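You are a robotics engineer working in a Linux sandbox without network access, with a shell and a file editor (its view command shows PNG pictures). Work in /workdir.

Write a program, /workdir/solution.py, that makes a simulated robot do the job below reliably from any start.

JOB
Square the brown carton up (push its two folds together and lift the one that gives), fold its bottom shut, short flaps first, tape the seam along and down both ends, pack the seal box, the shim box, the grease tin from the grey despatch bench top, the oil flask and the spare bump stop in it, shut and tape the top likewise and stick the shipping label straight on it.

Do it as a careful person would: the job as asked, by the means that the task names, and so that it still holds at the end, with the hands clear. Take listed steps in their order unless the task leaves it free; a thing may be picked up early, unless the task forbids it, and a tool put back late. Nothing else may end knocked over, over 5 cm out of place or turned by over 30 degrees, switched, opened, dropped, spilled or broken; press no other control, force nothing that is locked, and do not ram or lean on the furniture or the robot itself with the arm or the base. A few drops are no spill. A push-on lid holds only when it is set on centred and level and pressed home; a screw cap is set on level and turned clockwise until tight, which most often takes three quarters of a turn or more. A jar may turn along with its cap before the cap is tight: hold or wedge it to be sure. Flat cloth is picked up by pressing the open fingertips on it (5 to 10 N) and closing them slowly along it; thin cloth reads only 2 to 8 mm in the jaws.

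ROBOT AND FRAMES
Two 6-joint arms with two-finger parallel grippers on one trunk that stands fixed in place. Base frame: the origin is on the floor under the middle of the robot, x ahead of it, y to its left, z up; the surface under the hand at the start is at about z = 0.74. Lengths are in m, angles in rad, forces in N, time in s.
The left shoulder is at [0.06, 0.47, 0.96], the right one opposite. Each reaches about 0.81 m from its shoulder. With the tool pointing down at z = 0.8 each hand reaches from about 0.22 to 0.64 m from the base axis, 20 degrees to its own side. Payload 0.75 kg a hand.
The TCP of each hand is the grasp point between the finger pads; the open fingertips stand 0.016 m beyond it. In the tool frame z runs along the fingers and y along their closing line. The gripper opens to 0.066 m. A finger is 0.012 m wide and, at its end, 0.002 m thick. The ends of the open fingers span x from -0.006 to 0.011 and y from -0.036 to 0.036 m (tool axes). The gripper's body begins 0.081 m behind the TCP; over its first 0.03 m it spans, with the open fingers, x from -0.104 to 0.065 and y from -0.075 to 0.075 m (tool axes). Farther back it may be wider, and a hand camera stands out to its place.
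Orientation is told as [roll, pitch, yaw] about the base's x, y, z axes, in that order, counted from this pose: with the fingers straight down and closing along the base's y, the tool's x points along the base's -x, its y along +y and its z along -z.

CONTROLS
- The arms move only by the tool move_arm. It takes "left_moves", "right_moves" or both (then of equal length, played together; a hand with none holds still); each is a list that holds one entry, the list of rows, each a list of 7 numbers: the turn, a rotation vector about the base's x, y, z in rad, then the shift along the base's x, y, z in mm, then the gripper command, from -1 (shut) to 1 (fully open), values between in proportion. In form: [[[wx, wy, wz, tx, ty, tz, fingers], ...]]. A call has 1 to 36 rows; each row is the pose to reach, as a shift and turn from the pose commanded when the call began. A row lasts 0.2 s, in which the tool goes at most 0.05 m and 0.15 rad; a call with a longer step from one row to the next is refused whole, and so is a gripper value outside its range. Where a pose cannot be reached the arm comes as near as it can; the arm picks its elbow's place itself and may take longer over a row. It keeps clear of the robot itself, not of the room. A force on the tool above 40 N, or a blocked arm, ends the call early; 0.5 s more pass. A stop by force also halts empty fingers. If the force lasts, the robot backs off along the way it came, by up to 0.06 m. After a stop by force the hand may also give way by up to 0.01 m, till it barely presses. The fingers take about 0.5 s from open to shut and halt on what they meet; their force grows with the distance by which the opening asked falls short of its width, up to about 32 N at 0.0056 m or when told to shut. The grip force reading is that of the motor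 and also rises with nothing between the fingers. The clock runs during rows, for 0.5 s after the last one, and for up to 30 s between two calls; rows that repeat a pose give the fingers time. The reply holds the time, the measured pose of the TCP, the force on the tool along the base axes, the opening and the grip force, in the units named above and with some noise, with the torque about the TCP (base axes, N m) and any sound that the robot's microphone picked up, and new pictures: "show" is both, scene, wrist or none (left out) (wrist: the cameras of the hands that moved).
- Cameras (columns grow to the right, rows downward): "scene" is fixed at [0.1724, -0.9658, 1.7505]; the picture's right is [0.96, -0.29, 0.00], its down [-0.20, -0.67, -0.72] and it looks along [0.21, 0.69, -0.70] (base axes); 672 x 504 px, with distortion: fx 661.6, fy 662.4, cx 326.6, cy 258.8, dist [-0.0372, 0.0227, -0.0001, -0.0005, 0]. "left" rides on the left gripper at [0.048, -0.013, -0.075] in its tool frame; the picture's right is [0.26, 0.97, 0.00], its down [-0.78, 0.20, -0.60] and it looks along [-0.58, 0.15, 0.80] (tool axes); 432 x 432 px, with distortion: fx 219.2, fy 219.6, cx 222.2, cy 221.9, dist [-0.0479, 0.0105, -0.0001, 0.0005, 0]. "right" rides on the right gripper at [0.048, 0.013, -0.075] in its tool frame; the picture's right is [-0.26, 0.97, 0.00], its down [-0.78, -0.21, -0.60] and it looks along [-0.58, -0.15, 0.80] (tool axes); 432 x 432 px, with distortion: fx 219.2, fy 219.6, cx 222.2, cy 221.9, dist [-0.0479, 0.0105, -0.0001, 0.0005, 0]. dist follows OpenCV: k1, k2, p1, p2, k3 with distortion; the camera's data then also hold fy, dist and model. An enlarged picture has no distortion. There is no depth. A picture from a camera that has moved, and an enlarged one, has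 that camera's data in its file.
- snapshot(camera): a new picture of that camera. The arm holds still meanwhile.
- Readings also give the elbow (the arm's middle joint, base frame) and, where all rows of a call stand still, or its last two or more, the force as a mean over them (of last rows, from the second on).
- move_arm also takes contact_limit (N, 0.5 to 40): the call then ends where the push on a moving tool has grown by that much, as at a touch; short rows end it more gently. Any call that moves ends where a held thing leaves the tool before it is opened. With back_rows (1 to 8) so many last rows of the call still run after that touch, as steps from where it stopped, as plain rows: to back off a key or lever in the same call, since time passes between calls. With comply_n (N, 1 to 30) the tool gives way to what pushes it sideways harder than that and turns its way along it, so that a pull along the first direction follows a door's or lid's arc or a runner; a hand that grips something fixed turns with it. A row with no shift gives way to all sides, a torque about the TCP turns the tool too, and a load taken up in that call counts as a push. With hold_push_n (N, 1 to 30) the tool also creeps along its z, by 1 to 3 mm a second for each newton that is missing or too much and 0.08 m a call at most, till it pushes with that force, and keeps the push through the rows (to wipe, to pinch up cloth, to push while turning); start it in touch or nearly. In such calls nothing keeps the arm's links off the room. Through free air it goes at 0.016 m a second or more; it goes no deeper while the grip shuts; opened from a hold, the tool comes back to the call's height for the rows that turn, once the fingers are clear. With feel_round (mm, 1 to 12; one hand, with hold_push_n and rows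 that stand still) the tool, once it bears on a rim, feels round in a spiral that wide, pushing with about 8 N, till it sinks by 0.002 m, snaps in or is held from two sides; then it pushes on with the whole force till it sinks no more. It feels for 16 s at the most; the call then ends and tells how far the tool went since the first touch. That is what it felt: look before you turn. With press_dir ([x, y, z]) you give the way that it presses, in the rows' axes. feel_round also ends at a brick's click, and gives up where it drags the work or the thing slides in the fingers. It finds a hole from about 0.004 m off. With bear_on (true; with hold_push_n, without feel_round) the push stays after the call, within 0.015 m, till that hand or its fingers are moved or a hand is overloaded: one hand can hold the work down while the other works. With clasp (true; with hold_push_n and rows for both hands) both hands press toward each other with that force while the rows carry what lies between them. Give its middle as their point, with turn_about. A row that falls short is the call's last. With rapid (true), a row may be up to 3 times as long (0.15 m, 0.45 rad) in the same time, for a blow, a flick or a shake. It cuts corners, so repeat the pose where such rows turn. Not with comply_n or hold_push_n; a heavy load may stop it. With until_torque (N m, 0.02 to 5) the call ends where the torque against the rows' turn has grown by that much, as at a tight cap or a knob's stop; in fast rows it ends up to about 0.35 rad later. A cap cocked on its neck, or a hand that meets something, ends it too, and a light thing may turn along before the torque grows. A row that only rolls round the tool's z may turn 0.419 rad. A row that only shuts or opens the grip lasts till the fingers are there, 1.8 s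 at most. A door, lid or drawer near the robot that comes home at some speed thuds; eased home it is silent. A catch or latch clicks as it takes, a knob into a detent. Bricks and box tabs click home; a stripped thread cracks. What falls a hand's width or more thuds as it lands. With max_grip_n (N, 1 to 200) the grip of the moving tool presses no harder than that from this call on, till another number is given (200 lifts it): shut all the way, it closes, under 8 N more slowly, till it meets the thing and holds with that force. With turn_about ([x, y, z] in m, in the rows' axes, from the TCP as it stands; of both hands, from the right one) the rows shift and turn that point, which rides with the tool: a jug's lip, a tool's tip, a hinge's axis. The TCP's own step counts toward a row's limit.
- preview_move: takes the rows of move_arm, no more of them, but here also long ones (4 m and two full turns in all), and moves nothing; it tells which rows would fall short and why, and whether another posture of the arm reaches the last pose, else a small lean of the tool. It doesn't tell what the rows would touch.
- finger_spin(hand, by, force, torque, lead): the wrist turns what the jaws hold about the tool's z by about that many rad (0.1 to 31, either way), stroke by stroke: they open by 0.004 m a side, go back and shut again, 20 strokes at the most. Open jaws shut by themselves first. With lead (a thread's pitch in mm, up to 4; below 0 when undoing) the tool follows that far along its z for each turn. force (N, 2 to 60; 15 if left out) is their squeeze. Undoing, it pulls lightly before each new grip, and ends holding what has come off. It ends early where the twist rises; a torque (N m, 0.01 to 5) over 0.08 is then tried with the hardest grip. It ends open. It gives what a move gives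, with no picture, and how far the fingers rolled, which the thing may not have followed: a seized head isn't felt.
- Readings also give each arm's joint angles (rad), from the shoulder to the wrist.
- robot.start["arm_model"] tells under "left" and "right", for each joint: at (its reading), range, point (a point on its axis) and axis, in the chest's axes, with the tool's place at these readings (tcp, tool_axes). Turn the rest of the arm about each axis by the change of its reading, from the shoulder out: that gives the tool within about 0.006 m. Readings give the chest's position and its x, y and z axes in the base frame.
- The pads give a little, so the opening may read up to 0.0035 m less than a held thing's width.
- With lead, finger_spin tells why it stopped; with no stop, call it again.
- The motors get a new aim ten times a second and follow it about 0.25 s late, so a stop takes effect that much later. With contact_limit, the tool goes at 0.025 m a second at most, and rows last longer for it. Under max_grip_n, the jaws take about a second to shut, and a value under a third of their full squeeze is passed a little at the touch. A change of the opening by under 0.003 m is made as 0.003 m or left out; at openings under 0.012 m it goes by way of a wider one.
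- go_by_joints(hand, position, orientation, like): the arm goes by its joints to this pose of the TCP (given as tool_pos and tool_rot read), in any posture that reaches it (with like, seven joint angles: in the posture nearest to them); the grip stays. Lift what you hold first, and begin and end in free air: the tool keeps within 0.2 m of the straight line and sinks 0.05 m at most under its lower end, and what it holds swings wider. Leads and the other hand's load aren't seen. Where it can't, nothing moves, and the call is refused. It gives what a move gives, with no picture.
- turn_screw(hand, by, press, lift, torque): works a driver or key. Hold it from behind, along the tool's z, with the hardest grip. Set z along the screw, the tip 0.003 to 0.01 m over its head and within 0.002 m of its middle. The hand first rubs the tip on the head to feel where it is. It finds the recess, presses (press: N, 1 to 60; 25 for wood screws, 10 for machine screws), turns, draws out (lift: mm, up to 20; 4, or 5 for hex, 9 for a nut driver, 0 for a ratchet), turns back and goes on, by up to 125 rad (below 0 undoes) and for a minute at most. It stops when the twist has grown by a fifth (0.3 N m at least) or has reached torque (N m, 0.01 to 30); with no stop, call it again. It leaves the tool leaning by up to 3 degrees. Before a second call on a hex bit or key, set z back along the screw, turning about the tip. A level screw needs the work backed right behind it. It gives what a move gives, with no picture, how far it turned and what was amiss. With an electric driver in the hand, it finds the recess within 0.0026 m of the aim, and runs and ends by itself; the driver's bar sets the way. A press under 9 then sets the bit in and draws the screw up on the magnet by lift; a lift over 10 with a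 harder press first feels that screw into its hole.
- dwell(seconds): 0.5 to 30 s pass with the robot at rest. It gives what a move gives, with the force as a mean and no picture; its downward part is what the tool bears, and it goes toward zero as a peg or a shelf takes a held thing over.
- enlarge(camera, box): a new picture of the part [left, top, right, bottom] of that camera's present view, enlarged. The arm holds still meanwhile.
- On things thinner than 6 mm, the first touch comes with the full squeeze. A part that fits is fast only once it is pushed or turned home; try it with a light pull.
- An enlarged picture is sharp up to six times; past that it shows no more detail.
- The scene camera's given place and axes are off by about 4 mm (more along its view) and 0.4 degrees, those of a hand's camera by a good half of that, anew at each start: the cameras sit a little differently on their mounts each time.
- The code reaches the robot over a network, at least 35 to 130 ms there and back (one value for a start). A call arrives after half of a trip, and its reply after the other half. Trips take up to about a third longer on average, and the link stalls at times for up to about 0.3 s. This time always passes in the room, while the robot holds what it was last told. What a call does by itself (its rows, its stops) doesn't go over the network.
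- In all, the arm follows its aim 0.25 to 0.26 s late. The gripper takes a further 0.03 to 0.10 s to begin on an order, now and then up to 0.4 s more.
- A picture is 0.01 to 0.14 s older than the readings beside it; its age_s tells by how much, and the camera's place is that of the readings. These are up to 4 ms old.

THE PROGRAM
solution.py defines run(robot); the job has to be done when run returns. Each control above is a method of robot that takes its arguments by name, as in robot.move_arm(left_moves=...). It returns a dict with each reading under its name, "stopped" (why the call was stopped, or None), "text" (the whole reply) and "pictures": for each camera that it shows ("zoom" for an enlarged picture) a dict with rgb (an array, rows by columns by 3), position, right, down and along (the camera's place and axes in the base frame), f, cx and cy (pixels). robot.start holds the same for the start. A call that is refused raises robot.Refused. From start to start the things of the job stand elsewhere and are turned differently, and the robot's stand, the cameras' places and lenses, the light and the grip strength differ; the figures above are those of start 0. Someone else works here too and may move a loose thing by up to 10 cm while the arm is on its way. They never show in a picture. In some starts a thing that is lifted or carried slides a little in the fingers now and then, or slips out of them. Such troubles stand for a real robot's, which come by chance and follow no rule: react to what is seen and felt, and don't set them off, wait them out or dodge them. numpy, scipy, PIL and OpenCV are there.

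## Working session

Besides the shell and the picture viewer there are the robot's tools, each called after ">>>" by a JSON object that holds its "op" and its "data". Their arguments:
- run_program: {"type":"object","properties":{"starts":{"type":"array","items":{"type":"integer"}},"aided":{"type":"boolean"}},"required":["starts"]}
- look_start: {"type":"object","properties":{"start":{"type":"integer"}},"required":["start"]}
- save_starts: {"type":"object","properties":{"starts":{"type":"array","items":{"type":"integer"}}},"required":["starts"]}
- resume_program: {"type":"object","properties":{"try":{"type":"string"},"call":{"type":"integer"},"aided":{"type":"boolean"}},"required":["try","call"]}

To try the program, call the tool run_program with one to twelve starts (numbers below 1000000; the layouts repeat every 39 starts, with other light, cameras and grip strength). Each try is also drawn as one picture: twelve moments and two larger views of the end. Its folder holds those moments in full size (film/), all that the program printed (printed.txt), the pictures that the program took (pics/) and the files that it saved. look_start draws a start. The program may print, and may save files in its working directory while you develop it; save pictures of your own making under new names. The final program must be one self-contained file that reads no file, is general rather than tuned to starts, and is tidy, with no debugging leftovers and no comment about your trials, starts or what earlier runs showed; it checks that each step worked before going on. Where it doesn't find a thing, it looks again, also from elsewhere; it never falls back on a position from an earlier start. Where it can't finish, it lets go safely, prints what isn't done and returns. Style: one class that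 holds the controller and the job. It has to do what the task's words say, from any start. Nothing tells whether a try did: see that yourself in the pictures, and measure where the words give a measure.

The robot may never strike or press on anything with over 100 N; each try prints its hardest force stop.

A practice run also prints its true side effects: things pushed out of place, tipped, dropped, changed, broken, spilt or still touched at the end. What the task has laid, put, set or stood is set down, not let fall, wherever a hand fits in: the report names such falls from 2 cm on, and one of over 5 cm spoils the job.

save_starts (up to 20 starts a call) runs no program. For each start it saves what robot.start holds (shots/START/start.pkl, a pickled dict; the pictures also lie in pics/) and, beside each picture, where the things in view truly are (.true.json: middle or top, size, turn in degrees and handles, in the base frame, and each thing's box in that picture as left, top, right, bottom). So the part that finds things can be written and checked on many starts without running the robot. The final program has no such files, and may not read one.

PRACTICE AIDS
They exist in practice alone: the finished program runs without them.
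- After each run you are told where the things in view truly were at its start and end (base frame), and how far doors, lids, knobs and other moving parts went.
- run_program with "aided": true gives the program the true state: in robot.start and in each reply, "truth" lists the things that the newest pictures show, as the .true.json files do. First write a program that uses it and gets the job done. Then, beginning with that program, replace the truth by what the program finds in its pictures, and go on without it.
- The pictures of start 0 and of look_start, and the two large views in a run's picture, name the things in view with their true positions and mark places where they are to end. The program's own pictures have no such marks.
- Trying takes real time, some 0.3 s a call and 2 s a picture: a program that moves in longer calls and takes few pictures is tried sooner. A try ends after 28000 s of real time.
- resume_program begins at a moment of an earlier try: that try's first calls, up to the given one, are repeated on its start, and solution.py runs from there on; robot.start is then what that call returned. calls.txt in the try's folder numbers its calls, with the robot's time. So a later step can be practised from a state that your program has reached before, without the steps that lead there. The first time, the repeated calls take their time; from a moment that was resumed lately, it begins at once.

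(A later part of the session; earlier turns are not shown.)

```bash
cd /workdir; ls; wc -l src/*
```

```text
cfg.sh
dev
log.sh
mk.sh
pics
res.sh
runs
shots
solution.py
src
start0
sum.sh
tmp
tools_montage.py
   347 src/a_geom.py
   156 src/a_poses.py
   230 src/b_vision.py
   189 src/c_motion.py
   192 src/d_look.py
   271 src/e_bench.py
   260 src/f_carton.py
   128 src/g_tape.py
   147 src/h_job.py
  1920 total
```

```bash
cd /workdir; cat src/f_carton.py
```

```text
    # ------------------------------------------------------------ squaring the carton

    def left_fold(self):
        return self.carton @ inverse(lying(np.eye(4), self.corner))

    def drag_way(self):
        """The flat carton's way to the place for squaring: turning early or late, as keeps it clear of things."""
        middle = pose([(LENGTH + WIDTH) / 2, 0, 0])
        start = self.left_fold() @ middle
        change = difference(start, self.fold_place @ middle)
        ways = [[nudged(start, change * np.repeat([share**early, share ** (1 / early)], 3)) @ inverse(middle)
                 for share in np.linspace(0, 1, 9)] for early in (1, 2, 0.5)]

        def crowding(way):
            points = np.concatenate([carton_points(lying(fold, 0), 0) for fold in way])
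            return sum(np.maximum(0.015 - block_gap(self.blocks[name], points), 0).sum() for name in ("tape gun", "label", "board"))

        return min(ways, key=crowding)

    def press_along(self, grip=1, **paths):
        """Presses the fingertips on a thing and draws it along their paths, leading on by as much as the soft arms trail."""
        press = {"hold_push_n": 3}
        self.travel(grip=dict.fromkeys(paths, grip), **{hand: leaned(hand, shifted(path[0], 0.04 * Z)) for hand, path in paths.items()})
        self.move(speed=0.05, free=paths, **{hand: shifted(path[0], 0.006 * Z) for hand, path in paths.items()})
        self.move(speed=0.015, rest=10, options=press, **{hand: path[0] for hand, path in paths.items()})
        first = {hand: self.offset(hand) for hand in paths}
        self.move(speed=0.06, spin=0.3, options=press, **{hand: path[1:] for hand, path in paths.items()})
        self.move(speed=0.04, options=press, **{hand: [shifted(path[-1], (first[hand] - self.offset(hand)) * [1, 1, 0]), path[-1]]
                                                for hand, path in paths.items()})
        self.move(free=paths, **{hand: self.raised(hand, 0.06) for hand in paths})

    def drag(self):
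        """Slides the flat carton to the place for squaring, with both hands if the left one reaches it."""
        for allowed in (0.015, 0.015, 0.02, 0.035):
            if np.abs(difference(self.left_fold(), self.fold_place) * [1, 1, 0, 0, 0, 0.2]).max() < allowed:
                return
            way = self.drag_way()
            paths = {hand: [on_blank(hand, fold) for fold in way] for hand in SIDE}
            if min(-frame[2, 2] for frame in paths["left"]) < np.sin(55 * DEG):
                paths = {"right": [on_blank("right", fold, 0.21) for fold in way]}
                self.withdraw("left")
            self.press_along(**paths)
            self.note_carton(lying(way[-1], self.corner), self.corner, self.flaps)
            self.locate(corner=0.02, flaps=0.01)
        raise Trouble("the flat carton could not be slid to its place")

    def open_blank(self, extra):
        """Pushes the two folds together and lifts the right one, until the walls stay a little open."""
        fold = self.left_fold()
        steep = max(range(55, 74), key=lambda dip: dip - 1e3 * max(0.12 - self.posture("left", at_left_fold(fold, 0.01, 0, dip * DEG))[1], 0))

        def folds(degrees, stop, push, lift):
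            dip = np.interp(degrees, [30, 70], [steep, 51]) * DEG
            return dict(left=at_left_fold(fold, stop, lift - 0.004, dip), right=at_right_fold(fold, degrees * DEG, push, lift))

        self.travel(grip={"left": 1, "right": 1}, **folds(0, -0.012, -0.012, 0.06))
        self.move(free=SIDE, **folds(0, -0.012, -0.012, 0.012))
        self.settle(*SIDE)
        self.move(speed=0.015, **folds(0, -0.012, -0.012, 0.0015))
        self.move(speed=0.03, **folds(0, 0.01, 0.012 + extra, 0.0015))
        flat = self.span()
        for degrees, push in ((6, 0.018), (12, 0.022), (20, 0.022), (30, 0.022)):
            self.move(speed=0.05, **folds(degrees, 0.009, push + extra, 0))
        opened = self.span() < flat - 0.008
        for degrees, push in ((45, 0.012), (60, 0.008), (75, 0.008)) if opened else ():
            self.move(speed=0.05, **folds(degrees, 0.008, push, 0))
        end = 25 * opened
        self.move(speed=0.07, **folds(end, 0.002, 0, 0.002))
        self.move(speed=0.1, free=SIDE, **folds(end, -0.02, -0.04, 0.03))
        self.note_carton(lying(fold, (2 + 16 * opened) * DEG), (2 + 16 * opened) * DEG, self.flaps)
        self.locate(corner=0.2, flaps=0.02)

    def overbend(self):
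        """Pushes the walls over, well past square, so that they spring back to about square."""
        fold, rest, dip = self.left_fold(), self.corner / DEG, 51 * DEG

        def arc(start, end):
            return [hooked(fold, degrees * DEG, np.interp(degrees, [70, 95, 137], [0.006, 0.004, 0]),
                           np.interp(degrees, [30, 70, 88], [0.003, 0, -0.012])) for degrees in np.linspace(start, end, 8)[1:]]

        self.travel(grip={"left": 1, "right": 1}, left=at_left_fold(fold, -0.02, 0.04, dip), right=hooked(fold, self.corner, -0.02, 0.05))
        self.move(free=SIDE, left=at_left_fold(fold, -0.012, 0.008, dip), right=hooked(fold, self.corner, -0.02))
        self.move(speed=0.015, left=[at_left_fold(fold, x, 0, dip) for x in (-0.008, 0.002)],
                  right=[hooked(fold, self.corner, push) for push in (-0.01, 0.004)])
        self.move(speed=0.08, right=arc(rest, 92))
        self.move(free=["left"], left=[at_left_fold(fold, x, z, dip) for x, z in ((-0.02, 0.008), (-0.07, 0.08), (-0.14, 0.18))])
        self.move(speed=0.06, right=arc(92, 137))
        self.call("dwell", seconds=10)
        self.move(speed=0.08, right=[hooked(fold, degrees * DEG, 0, np.interp(degrees, [90, 137], [0.012, -0.004]))
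                                     for degrees in np.linspace(130, 90, 7)])
        self.move(free=["right"], right=hooked(fold, 90 * DEG, -0.05, 0.07))
        self.note_carton(lying(fold, 80 * DEG), 80 * DEG, self.flaps)
        self.locate(corner=0.25, flaps=0.02)

    def square(self):
        for extra in (0, 0.002, 0.005, 0.008, 0.01):
            if self.corner < 10 * DEG:
                self.drag()
                self.open_blank(extra)
            if 10 * DEG <= self.corner < 68 * DEG:
                self.overbend()
            if self.corner >= 68 * DEG:
                return
        raise Trouble("the carton does not stay square")

    # ------------------------------------------------------------ carrying the carton between both hands

    def clasping(self, hand, way, spot):
        """The hand's roll and tilts along the carton's way that keep it best within reach and clear of things."""
        tilts, best = np.linspace(-28, 28, 17) * DEG, (np.inf,)
        blocks = [block for name, block in self.blocks.items() if name != "carton"]
        for roll in (1, -1):
            costs, paths, before = np.zeros(len(tilts)), [[] for _ in tilts], None
            for k, frame in enumerate(way):
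                gap = 0.025 if k in (0, len(way) - 1) else 0.0
                joints, margins = map(np.array, zip(*[joints_for(hand, at_end_wall(hand, frame, spot, tilt, gap, roll)) for tilt in tilts]))
                middles, radii = map(np.array, zip(*[arm_balls(hand, angles) for angles in joints]))
                clear = np.min([block_gap(block, middles) - radii for block in blocks], axis=(0, 2))
                own = block_gap(carton_block(frame, np.pi / 2, self.flaps), middles + gap * SIDE[hand] * frame[:3, 0]) - radii
                steps = np.zeros((len(tilts), len(tilts))) if before is None else ((joints[:, None] - before) ** 2).sum(axis=2)
                steps = steps**2 + costs + 20 * (tilts[:, None] - tilts) ** 2
                costs = steps.min(axis=1) + 100 * np.maximum(0.3 - margins, 0) ** 2 + 2e4 * np.maximum(0.025 - clear, 0) ** 2
                costs += 4 * tilts**2
                costs += 5e4 * np.maximum(0.006 - own[radii > 0.015].reshape(len(tilts), -1).min(axis=1), 0) ** 2
                paths, before = [paths[j] + [tilt] for j, tilt in zip(steps.argmin(axis=1), tilts)], joints
            best = min(best, (costs.min(), roll, paths[costs.argmin()]))
        return best[1:]

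    def carry(self, way, spot):
        """Takes the carton along the way, clasped at three points of its end walls; the hand that stands squarer is shut."""
        grips = {hand: self.clasping(hand, way, spot) for hand in SIDE}
        shut = min(SIDE, key=lambda hand: np.abs(grips[hand][1]).max())
        clasp = dict(hold_push_n=6, clasp=True)

        def hands(part, gap=0.0, force=0.0, skew=0.0):
            return {hand: np.array([pressed(hand, at_end_wall(hand, frame, spot + skew * spot[1] * X, tilt, gap + 0.033 * abs(skew), roll),
                                            force * SIDE[hand] * frame[:3, 0])
                                    for frame, tilt in zip(way, tilts)])[part] for hand, (roll, tilts) in grips.items()}

        def check():
            if abs(self.span() - LENGTH - 0.01) > 0.02:
                raise Trouble("the carton is not between the hands")

        skew = 1 / np.tan(self.corner)
        self.travel(grip={shut: -1, OTHER[shut]: 1}, **hands(0, 0.024, 0, skew))
        self.move(free=SIDE, **hands(0, 0.01, 0, skew))
        self.move(speed=0.02, rest=0, **hands(0, 0.002, 0, skew))
        self.move(speed=0.02, rest=0, **hands(0, 0, 8, skew / 2))
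        self.move(rest=10, options=clasp, **hands(0, 0, 8))
        check()
        self.postures = list({round(frame[2, 2]): frame for frame in way if np.abs(frame[2, :3]).max() > 0.999}.values())
        self.blocks["carton"] = pose([*way[-1][:2, 3], TABLE]), np.array([0.17, 0.17, 0.27])
        self.move(speed=0.1, spin=0.5, rest=0, options=clasp, **hands(slice(1, -1), 0, 8))
        self.move(speed=0.02, options=clasp, **hands(-1, 0, 8))
        check()
        self.move(speed=0.06, free=SIDE, **hands(-1, 0.024))

    def stand_up(self):
        """Stands the squared carton on its top flaps."""
        if self.carton[2, 2] < 0.5:
            self.square()
            way, spot = standing_up(self.carton)
            self.carry(way, spot)
            self.note_carton(way[-1], (self.corner + np.pi / 2) / 2, self.flaps)
            self.locate(corner=0.15)

    def tow(self, way):
        """Draws the open carton over the bench by one of its long flaps."""
        angle = self.flaps[0]
        self.travel(grip={"left": 1, "right": 1}, **{hand: round_flap(hand, way[0], angle, 0.065) for hand in SIDE})
        self.move(speed=0.08, free=SIDE, **{hand: round_flap(hand, way[0], angle) for hand in SIDE})
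        self.move(grip={"left": -1, "right": -1}, rest=6, options={"max_grip_n": 12})
        self.move(speed=0.06, spin=0.3, **{hand: [round_flap(hand, frame, angle) for frame in way[1:]] for hand in SIDE})
        self.move(grip={"left": 0, "right": 0}, rest=3)
        self.move(free=SIDE, **{hand: self.back_off(hand, 0.065) for hand in SIDE})

    def shift(self, place, within=0.015):
        """Slides the standing carton to a place on the bench, unless it is near enough."""
        for _ in range(3):
            place = shifted(place, (self.carton[2, 3] - place[2, 3]) * Z)
            if np.abs(difference(self.carton, place) * [1, 1, 0, 0, 0, 0.15]).max() < within:
                return
            way = [blend(self.carton, place, share) for share in np.linspace(0, 1, 7)]
            if self.flaps[0] > 1:
                self.press_along(**{hand: [on_lid(hand, frame) for frame in way] for hand in SIDE})
            else:
                self.tow(way)
            self.note_carton(place, self.corner, self.flaps)
            self.locate()
        raise Trouble("the carton could not be set at its place")

    def turn_over(self):
        """Turns the carton from its open flaps onto its taped bottom."""
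        if self.flaps[4] < 1:
            if self.carton[2, 2] > 0.5:
                self.shift(self.pack_place, 0.03)
            way, spot = turning_over(self.carton, shifted(self.pack_place, -0.005 * X))
            turned = self.carton[2, 2] < -0.5
            if not turned:
                self.carry(way, spot)
            self.note_carton((self.carton if turned else way[-1]) @ pose(axes=rot(X * np.pi)), np.pi / 2, np.r_[OPEN, SHUT])
        self.locate(corner=0.03, flaps=0.1)
        self.withdraw("right")

    # ------------------------------------------------------------ folding the flaps

    def spread_long_flaps(self):
        """Bends both long flaps a little outward, since they bar the short ones if they lean in at all."""
        begin = np.clip(max(self.flaps[0], self.flaps[2]) / DEG + 24, 20, 45)

        def hands(*stations):
            return {hand: np.squeeze([inside_long_flap(hand, self.carton, *station) for station in stations]) for hand in SIDE}

        self.travel(grip={"left": -1, "right": -1}, **hands((begin, 0.05)))
        self.move(speed=0.08, free=SIDE, **hands((begin, 0)))
        self.move(speed=0.05, rest=12, **hands((0, 0), (-32, 0)))
        self.move(speed=0.08, free=SIDE, **hands((12, 0), (12, 0.05)))
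        self.flaps[[0, 2]] = -12 * DEG
        self.locate(flaps=[0.1, 0.04, 0.1, 0.04])

    def fold_short_flaps(self):
        """Holds both short flaps far down in the carton for a while, so that they spring back to about level."""
        if self.barred or max(self.flaps[0], self.flaps[2]) > (-6 if self.flaps[4] > 1 else 8) * DEG:
            self.spread_long_flaps()
        begin = min(self.flaps[1], self.flaps[3], 60 * DEG) / DEG

        def hands(angles, press=0.0):
            return {hand: [on_short_flap(hand, self.carton, degrees, press) for degrees in angles] for hand in SIDE}

        self.travel(grip={"left": -1, "right": -1}, **{hand: path[0] for hand, path in hands([begin], -0.025).items()})
        self.move(free=SIDE, **hands([begin], -0.012))
        self.move(speed=0.04, **hands(np.linspace(begin, begin + 28, 4)))
        self.barred = (self.offset("right") - self.offset("left")) @ self.carton[:3, 0] > 0.036
        if self.barred:
            raise Trouble("the short flaps do not give")
        self.move(speed=0.06, **hands(np.linspace(begin + 28, 162, 14)))
        self.call("dwell", seconds=12)
        self.move(speed=0.08, **hands(np.linspace(150, 70, 7)))
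        self.move(free=SIDE, **{hand: self.raised(hand, 0.08) for hand in SIDE})
        self.flaps[[1, 3]] = 87 * DEG
        self.locate(flaps=[0.05, 0.02, 0.05, 0.02])

    def fold_long_flaps(self):
        """Folds both long flaps down and leaves the left hand holding them."""
        carton, begin = self.carton, min(self.flaps[0], self.flaps[2]) / DEG

        def hands(angles, press):
            return {hand: [on_long_flap(hand, carton, degrees, press) for degrees in angles] for hand in SIDE}

        self.travel(grip={"left": 1, "right": -1}, **{hand: path[0] for hand, path in hands([begin], -0.025).items()})
        self.move(free=SIDE, **hands([begin], -0.012))
        self.move(speed=0.03, **hands(np.linspace(begin, max(begin, 45), 5), 0.004))
        self.move(speed=0.035, **hands(np.linspace(max(begin, 45), 90, 6), 0.004))
        self.move(speed=0.03, left=on_long_flap("left", carton, 90, 0.012))
        self.move(free=["right"], right=[self.back_off("right", 0.04), shifted(self.back_off("right", 0.1), 0.03 * Z)])
        self.flaps[[0, 2]] = 45 * DEG
        if (self.tool("left") - on_long_flap("left", carton, 90))[2, 3] > 0.012:
            raise Trouble("the long flaps do not lie flat")
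        self.note_carton(carton, self.corner, np.r_[SHUT, self.flaps[4:]])
```

```bash
cd /workdir; cat src/a_poses.py src/h_job.py
```

```text
# ---------------------------------------------------------------- poses of the hands at work


def at_left_fold(fold, x, z, dip):
    """The left fingertips on the bench as a stop for the flat carton's left fold."""
    return fold @ tip_pose([x - 0.006 * np.sin(dip), 0, z + 0.006 * np.cos(dip)], slope(X, dip), X)


def at_right_fold(fold, corner, push, lift=0.0):
    """The right fingertips against the right fold, which has risen with the walls."""
    spot = [LENGTH + WIDTH * np.cos(corner) - push + 0.0044, 0, WIDTH * np.sin(corner) + lift + 0.0041]
    return fold @ tip_pose(spot, slope(-X, 47 * DEG), -Z)


def hooked(fold, corner, push=0.0, lift=0.0):
    """The right hand with one finger on either side of the risen fold."""
    dip = 68 * DEG
    spot = np.array([LENGTH + WIDTH * np.cos(corner) - 0.066 / np.sin(dip) - push, 0, 2 * CARD + WIDTH * np.sin(corner) + lift])
    return fold @ tip_pose(spot + 0.033 * np.array([np.sin(dip), 0, -np.cos(dip)]), slope(-X, dip), -Y)


def on_blank(hand, fold, x=None):
    """An open hand on top of the flat carton, at its own end unless x is given."""
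    x = {"left": 0.045, "right": 0.33}[hand] if x is None else x
    return leaned(hand, fold @ tip_pose([x, 0, 0.015], slope([SIDE[hand], 0.6, 0], 68 * DEG), -Z))


def at_end_wall(hand, carton, spot, tilt, gap=0.0, roll=1):
    """Open fingertips on the hand's own end wall, in line with a spot inside the carton."""
    reach = LENGTH / 2 + CARD + gap + 0.006 * abs(np.sin(tilt))
    return carton @ tip_pose(spot - SIDE[hand] * reach * X, slope(SIDE[hand] * X, tilt), -roll * Z)


def standing_up(tube):
    """The way of the lying carton onto its far flaps, and the spot to hold it by."""
    way = [tube]
    for angle in np.linspace(0, np.pi / 2, 7):
        frame = tube @ pose(axes=rot(-X * angle))
        frame[2, 3] = TABLE + (WIDTH / 2 + CARD) * np.cos(angle) + ON_FLAPS * np.sin(angle)
        way.append(shifted(frame, 0.02 * Z))
    return way + [frame], np.array([0, 0.028, 0.02])


def turning_over(start, end):
    """The way of the carton from its open flaps onto its shut end, rolling in the air, and the spot to hold it by."""
    middle = shifted(end, (TABLE + 0.185 - end[2, 3]) * Z)
    rolled = round(np.arctan2(start[2, 1], start[2, 2]) / (np.pi / 2)) * 90
    way = [start, shifted(start, 0.02 * Z)] + [middle @ pose(axes=rot(X * roll * DEG)) for roll in range(rolled, 181, 18)]
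    end = end @ pose(axes=rot(X * np.pi))
    return way + [blend(way[-1], shifted(end, 0.015 * Z), share) for share in (0.33, 0.67, 1)] + [end], -0.02 * Z


def on_flap(side, angle, radius, lean, press=0.0):
    """A spot on the outer face of an upper flap (0 to 3), and a tool's z and x there."""
    out, short = heading((side - 1) * np.pi / 2), side % 2
    z, x = -np.sin(lean) * out - np.cos(lean) * Z, np.sin(lean) * Z - np.cos(lean) * out
    run, face = np.cos(angle) * Z - np.sin(angle) * out, np.cos(angle) * out + np.sin(angle) * Z
    crease = out * (LENGTH if short else WIDTH) / 2 + Z * CREASE[short]
    return crease + radius * run + face * (CARD + 0.006 * abs(x @ face) - press), z, x


def round_flap(hand, carton, angle=0.0, back=0.0):
    """The hand round its own end of the upright long flap that is nearer to the robot."""
    spot = on_flap(0, angle, 0.04, 0, CARD / 2)[0] - 0.09 * SIDE[hand] * X
    return carton @ tip_pose(spot, rot(-X * angle) @ slope(SIDE[hand] * X, 58 * DEG), -Z) @ pose(-back * Z)


def on_lid(hand, carton):
    """An open hand on top of the shut carton."""
    x, towards = {"left": (-0.106, -5), "right": (0.098, 155)}[hand]
    return carton @ tip_pose([x, 0, ON_END + 0.003], slope(heading(towards * DEG), 65 * DEG), -Z)


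def inside_long_flap(hand, carton, degrees, rise=0.0):
    """The shut left hand against the inner face of the nearer long flap, the right hand against the farther one."""
    apart = np.interp(degrees, [5, 25], [0, 0.02])
    spot = on_flap(1 - SIDE[hand], degrees * DEG, 0.066, 0, CARD + 0.005)[0] + [-apart * SIDE[hand], 0, rise]
    return leaned(hand, carton @ tip_pose(spot, slope(SIDE[hand] * X, 68 * DEG), -Z))


def on_short_flap(hand, carton, degrees, press=0.0):
    """The shut hand on its short flap, tilted so that its rail slips in between the long flaps."""
    radius, lean = np.interp(degrees, [100, 150], [0.058, 0.066]), np.interp(degrees, [105, 150], [18, 0]) * DEG
    spot, z, x = on_flap(2 + SIDE[hand], degrees * DEG, radius, lean, press)
    tilt = rot(X * 25 * DEG)
    return carton @ tip_pose(spot + 0.035 * Y, tilt @ z, tilt @ x)


def on_long_flap(hand, carton, degrees, press=0.0):
    """The shut right hand on its long flap; the open left hand on its own, and at last astride the seam."""
    angle = degrees * DEG
    if hand == "right":
        spot, z, _ = on_flap(0, angle, 0.056, 12 * DEG, press + 0.004 * np.cos(angle))
        return carton @ tip_pose(spot + 0.005 * X, rot(Y * 25 * DEG) @ z, -X)
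    roll = rot(-X * np.interp(degrees, [0, 55, 90], [5, 25, 0]) * DEG)
    spot = on_flap(2, angle, 0.054, 0, press)[0] - 0.006 * np.cos(angle) * np.array([0, np.cos(angle), np.sin(angle)])
    return carton @ pose(spot - 0.026 * X - 0.033 * roll[:, 1], roll @ axes(slope(X, 53 * DEG), -Z)) @ pose(-FINGERTIP)


def beside_seam(carton, press):
    """The left hand on the shut carton, clear of the tape gun's track."""
    return carton @ tip_pose([-0.03, 0.064, ON_END + 0.003 - press], slope(-Y, 55 * DEG), -Y)


def gun_frame(carton, x, z, dip):
    """The tape gun in the seam's plane with its roller at x, z of the carton, pointing along the seam and dipping."""
    return carton @ pose([x, 0, z], axes(-Y, slope(X, dip * DEG))) @ pose(-ROLLER)


def gun_grasp(lean, x=-0.042, z=0.025):
    """The tool across the handle, in the tape gun's frame."""
    return pose([x, -0.0165, z], axes(slope(X, (90 - lean) * DEG), X))


def hand_axes(lean, tilt):
    """A tool that points down, leans back about its closing line and tilts sideways (degrees)."""
    return rot(X * tilt * DEG) @ axes(slope(X, (90 - lean) * DEG), -X)


def into_slot(carton, name, held=None):
    """The way of the tool down to an item's place in the carton, for an item held at that frame of the tool.

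    The hand is tilted and weaves, so that the fingers, the low and the high end of its rail pass the flaps' edges in turn.
    """
    (x, y, z), lean = SLOTS[name]
    turn, half = hand_axes(lean, 24 * np.sign(y)), np.array(THINGS[name][:3]) * [1, 1, 0.5]
    held = pose(FINGERTIP, hand_axes(lean, 0).T) @ pose(-half[2] * Z) if held is None else held
    points = apply(held, CUBE * half + half[2] * Z) @ turn.T
    end = np.array([x - points[:, 0].mean(), y - turn[1] @ FINGERTIP, z + 0.002 - CREASE[1] - points[:, 2].min()])
    rail = ON_FLAPS + 0.083 * turn[2, 2]
    weave = [(-0.01, ON_FLAPS + 0.06), (-0.01, ON_FLAPS + 0.015), (0.011, rail + 0.058), (0.011, rail + 0.022),
             (-0.011, rail + 0.002), (-0.011, rail - 0.036), (0, end[2] + 0.008), (0, end[2])]
    return [carton @ pose([end[0], end[1] + aside * np.sign(y), max(height, end[2])], turn) for aside, height in weave]


def pinching(frame, point, dip, swing):
    """A hand with one finger under and one over a sheet that slopes by dip, swung aside in that plane (degrees)."""
    return frame @ pose(point, axes(slope(X, dip * DEG), Y) @ rot(Y * swing * DEG)) @ pose(-FINGERTIP)


def peeling(label, swing):
    """The left hand's way to the label's edge that overhangs the feeder, and up from there."""
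    return [pinching(label, [x, 0, z], 20, swing) for x, z in ((-0.085, 0.075), (-0.045, 0.075), (-0.055, 0.095), (-0.075, 0.155))]


def laying(carton, swing):
    """The left hand's way down to the carton with the drooping label, and away from it."""
    stations = (-0.029, 0.14), (-0.029, 0.09), (-0.029, 0.06), (-0.037, 0.04), (-0.044, 0.02), (-0.047, 0.008), (-0.073, 0.014), (-0.13, 0.06)
    return [pinching(carton, [x, LABEL_Y, ON_END + z], 25, swing) for x, z in stations]


def dabbing(carton, x, y, z):
    """The shut right hand over a spot of the label."""
    return carton @ tip_pose([x, LABEL_Y + y, ON_END + z], slope([-0.3, 1, 0], 65 * DEG), X)



    # ------------------------------------------------------------ packing and labelling

    def pack(self, name):
        """Sets an item down at its place in the carton."""

        def choose(place):
            for grasp in self.packing_grasps(name, place):
                return grasp
            raise Trouble(f"the {name} cannot be gripped for packing")

        if self.packed(name):
            print(f"The {name} slipped out of the fingers into the carton.")
            return
        self.spot(name)
        for _ in range(3):
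            if not self.packing_grasps(name, self.places[name]):
                self.park(name)
        self.take_item(name, "left", choose)
        way = into_slot(self.carton, name, self.held["left"][1])
        over = leaned("left", way[0])
        self.travel(left=over)
        for end in (2, 4, 6):
            self.move(speed=0.06, left=way[max(end - 2, 1):end])
            if self.offset("left")[2] > 0.013:
                self.move(speed=0.08, free=["left"], left=way[end - 2:0:-1] + [over])
                self.locate(["left"], 0.02, 0.1)
                raise Trouble("the hand came down on a flap")
        self.move(speed=0.025, left=way[6:])
        if not self.holds("left"):
            raise Trouble(f"the {name} slipped out")
        self.release("left")
        self.move(speed=0.08, free=["left"], left=[shifted(way[-1], 0.12 * Z), over])
        self.locate(["left"], 0.02, 0.05)
        if not self.packed(name):
            raise Trouble(f"the {name} is not in the carton")
        del self.blocks[name]

    def packed(self, name):
        return (np.abs(apply(inverse(self.carton), self.places[name][:3, 3])[:2]) < [LENGTH / 2, WIDTH / 2]).all()

    def take_label(self):
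        """Peels the label off its feeder; gives the hand's swing, chosen so that the arm reaches both feeder and carton."""
        self.withdraw("right")
        label = self.spot("label")
        swing = max(range(-40, 41, 5), key=lambda swing: min(room("left", peeling(label, swing)), room("left", laying(self.carton, swing)), 0.25)
                    - 0.002 * abs(swing))
        self.travel(grip={"left": -0.3}, left=peeling(label, swing)[0])
        self.settle("left")
        way = peeling(label, swing)
        self.move(speed=0.05, free=["left"], left=way[1])
        self.settle("left")
        self.move(grip={"left": -1}, rest=5, options={"max_grip_n": 200})
        self.move(speed=0.04, left=way[2:])
        self.move(free=["left"], left=self.raised("left", 0.12))
        if self.find_near("label", [self.picture("scene")], label, 0.01, 10) is not None:
            raise Trouble("the label did not come off its feeder")
        return swing

    def dab(self, x, y):
        """Presses the right fingertips on a spot of the label."""
        self.move(speed=0.06, free=["right"], right=[self.raised("right", 0.025), dabbing(self.carton, x, y, 0.012)])
        self.move(speed=0.025, right=dabbing(self.carton, x, y, -0.008))

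    def stick_label(self, swing):
        """Lays the label lengthwise on the carton's top and presses it on."""
        way = laying(self.carton, swing)
        self.travel(left=way[0])
        self.move(free=["left"], left=way[1])
        self.settle("left")
        self.move(speed=0.04, left=way[2:6])
        self.travel(grip={"right": -1}, right=dabbing(self.carton, 0.04, 0, 0.03))
        self.dab(0.035, 0)
        self.move(grip={"left": -0.7}, rest=3)
        self.move(speed=0.03, left=way[6])
        self.move(free=["left"], left=way[7])
        for x, y in product((0.04, 0.012, -0.016, -0.044), (0, 0.024, -0.024)):
            self.dab(x, y)
        self.move(free=["right"], right=self.raised("right", 0.08))

    def label_turn(self):
        """By how many degrees the label on the carton's top is askew, or None if it is not there."""
        middle, views = apply(self.carton, [0, LABEL_Y, ON_END]), self.views_of(self.carton[:3, 3], SIDE)
        maps, grid, _ = self.above(views, ["light"], middle[2], middle[:2] - 0.13, middle[:2] + 0.13, 0.0015)
        score, frame = match(maps, grid, THINGS["label"][3][:2], bearing(self.carton[:, 0]) + np.arange(-44, 45, 2) * DEG)
        return (bearing(frame[:, 0]) - bearing(self.carton[:, 0])) / DEG if score > 0.5 else None

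    def label(self):
        self.stick_label(self.take_label())
        self.locate(corner=0.02, flaps=0.01)
        turn = self.label_turn()
        if turn is None:
            raise Trouble("the label is not on the carton")
        if abs(turn) > 6:
            print(f"The label is {abs(turn):.0f} degrees askew.")

    # ------------------------------------------------------------ the job

    def let_go(self):
        """Gets both hands free and empty."""
        for hand in SIDE:
            if hand in self.held and not self.holds(hand):
                self.release(hand, 0.066)
            if hand not in self.held and 0.0015 < self.opening(hand) < 0.008 and self.grip[hand] < -0.9:
                self.move(grip={hand: 0}, rest=3)
        for hand in SIDE:
            start = self.goal[hand] if hand in self.held else self.back_off(hand, 0.015)
            with suppress(Trouble):
                self.move(speed=0.06, free=[hand], **{hand: [start, leaned(hand, shifted(start, 0.06 * Z))]})
        for hand, (name, _) in list(self.held.items()):
            if name == "tape gun":
                self.return_gun()
            else:
                self.set_down(hand, self.places[name])

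    def recover(self):
        """Lets go after a step went wrong, and looks how the carton now stands."""
        self.let_go()
        if "carton" in self.blocks:
            self.locate(corner=0.2, flaps=0.3)
        self.upset = False

    def attempt(self, step, *arguments, tries=4):
        """Does a step, and begins it anew if it goes wrong."""
        for count in range(1, tries + 1):
            try:
                if self.upset:
                    self.recover()
                return step(*arguments)
            except Trouble as trouble:
                self.note_trouble(trouble)
                if count == tries:
                    raise

    def note_trouble(self, trouble):
        print("Trouble:", trouble)
        self.upset = True

    def prepare(self):
        self.survey()
        self.plan()

    def steps(self):
        return [("survey", self.prepare), ("clear", self.clear_bench), ("square", self.square), ("stand", self.stand_up),
                ("short1", self.fold_short_flaps), ("bottom", self.seal), ("turn", self.turn_over),
                *[(name.split()[0], self.pack, name) for name in SLOTS],
                ("short2", self.fold_short_flaps), ("top", self.seal), ("label", self.label)]
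```

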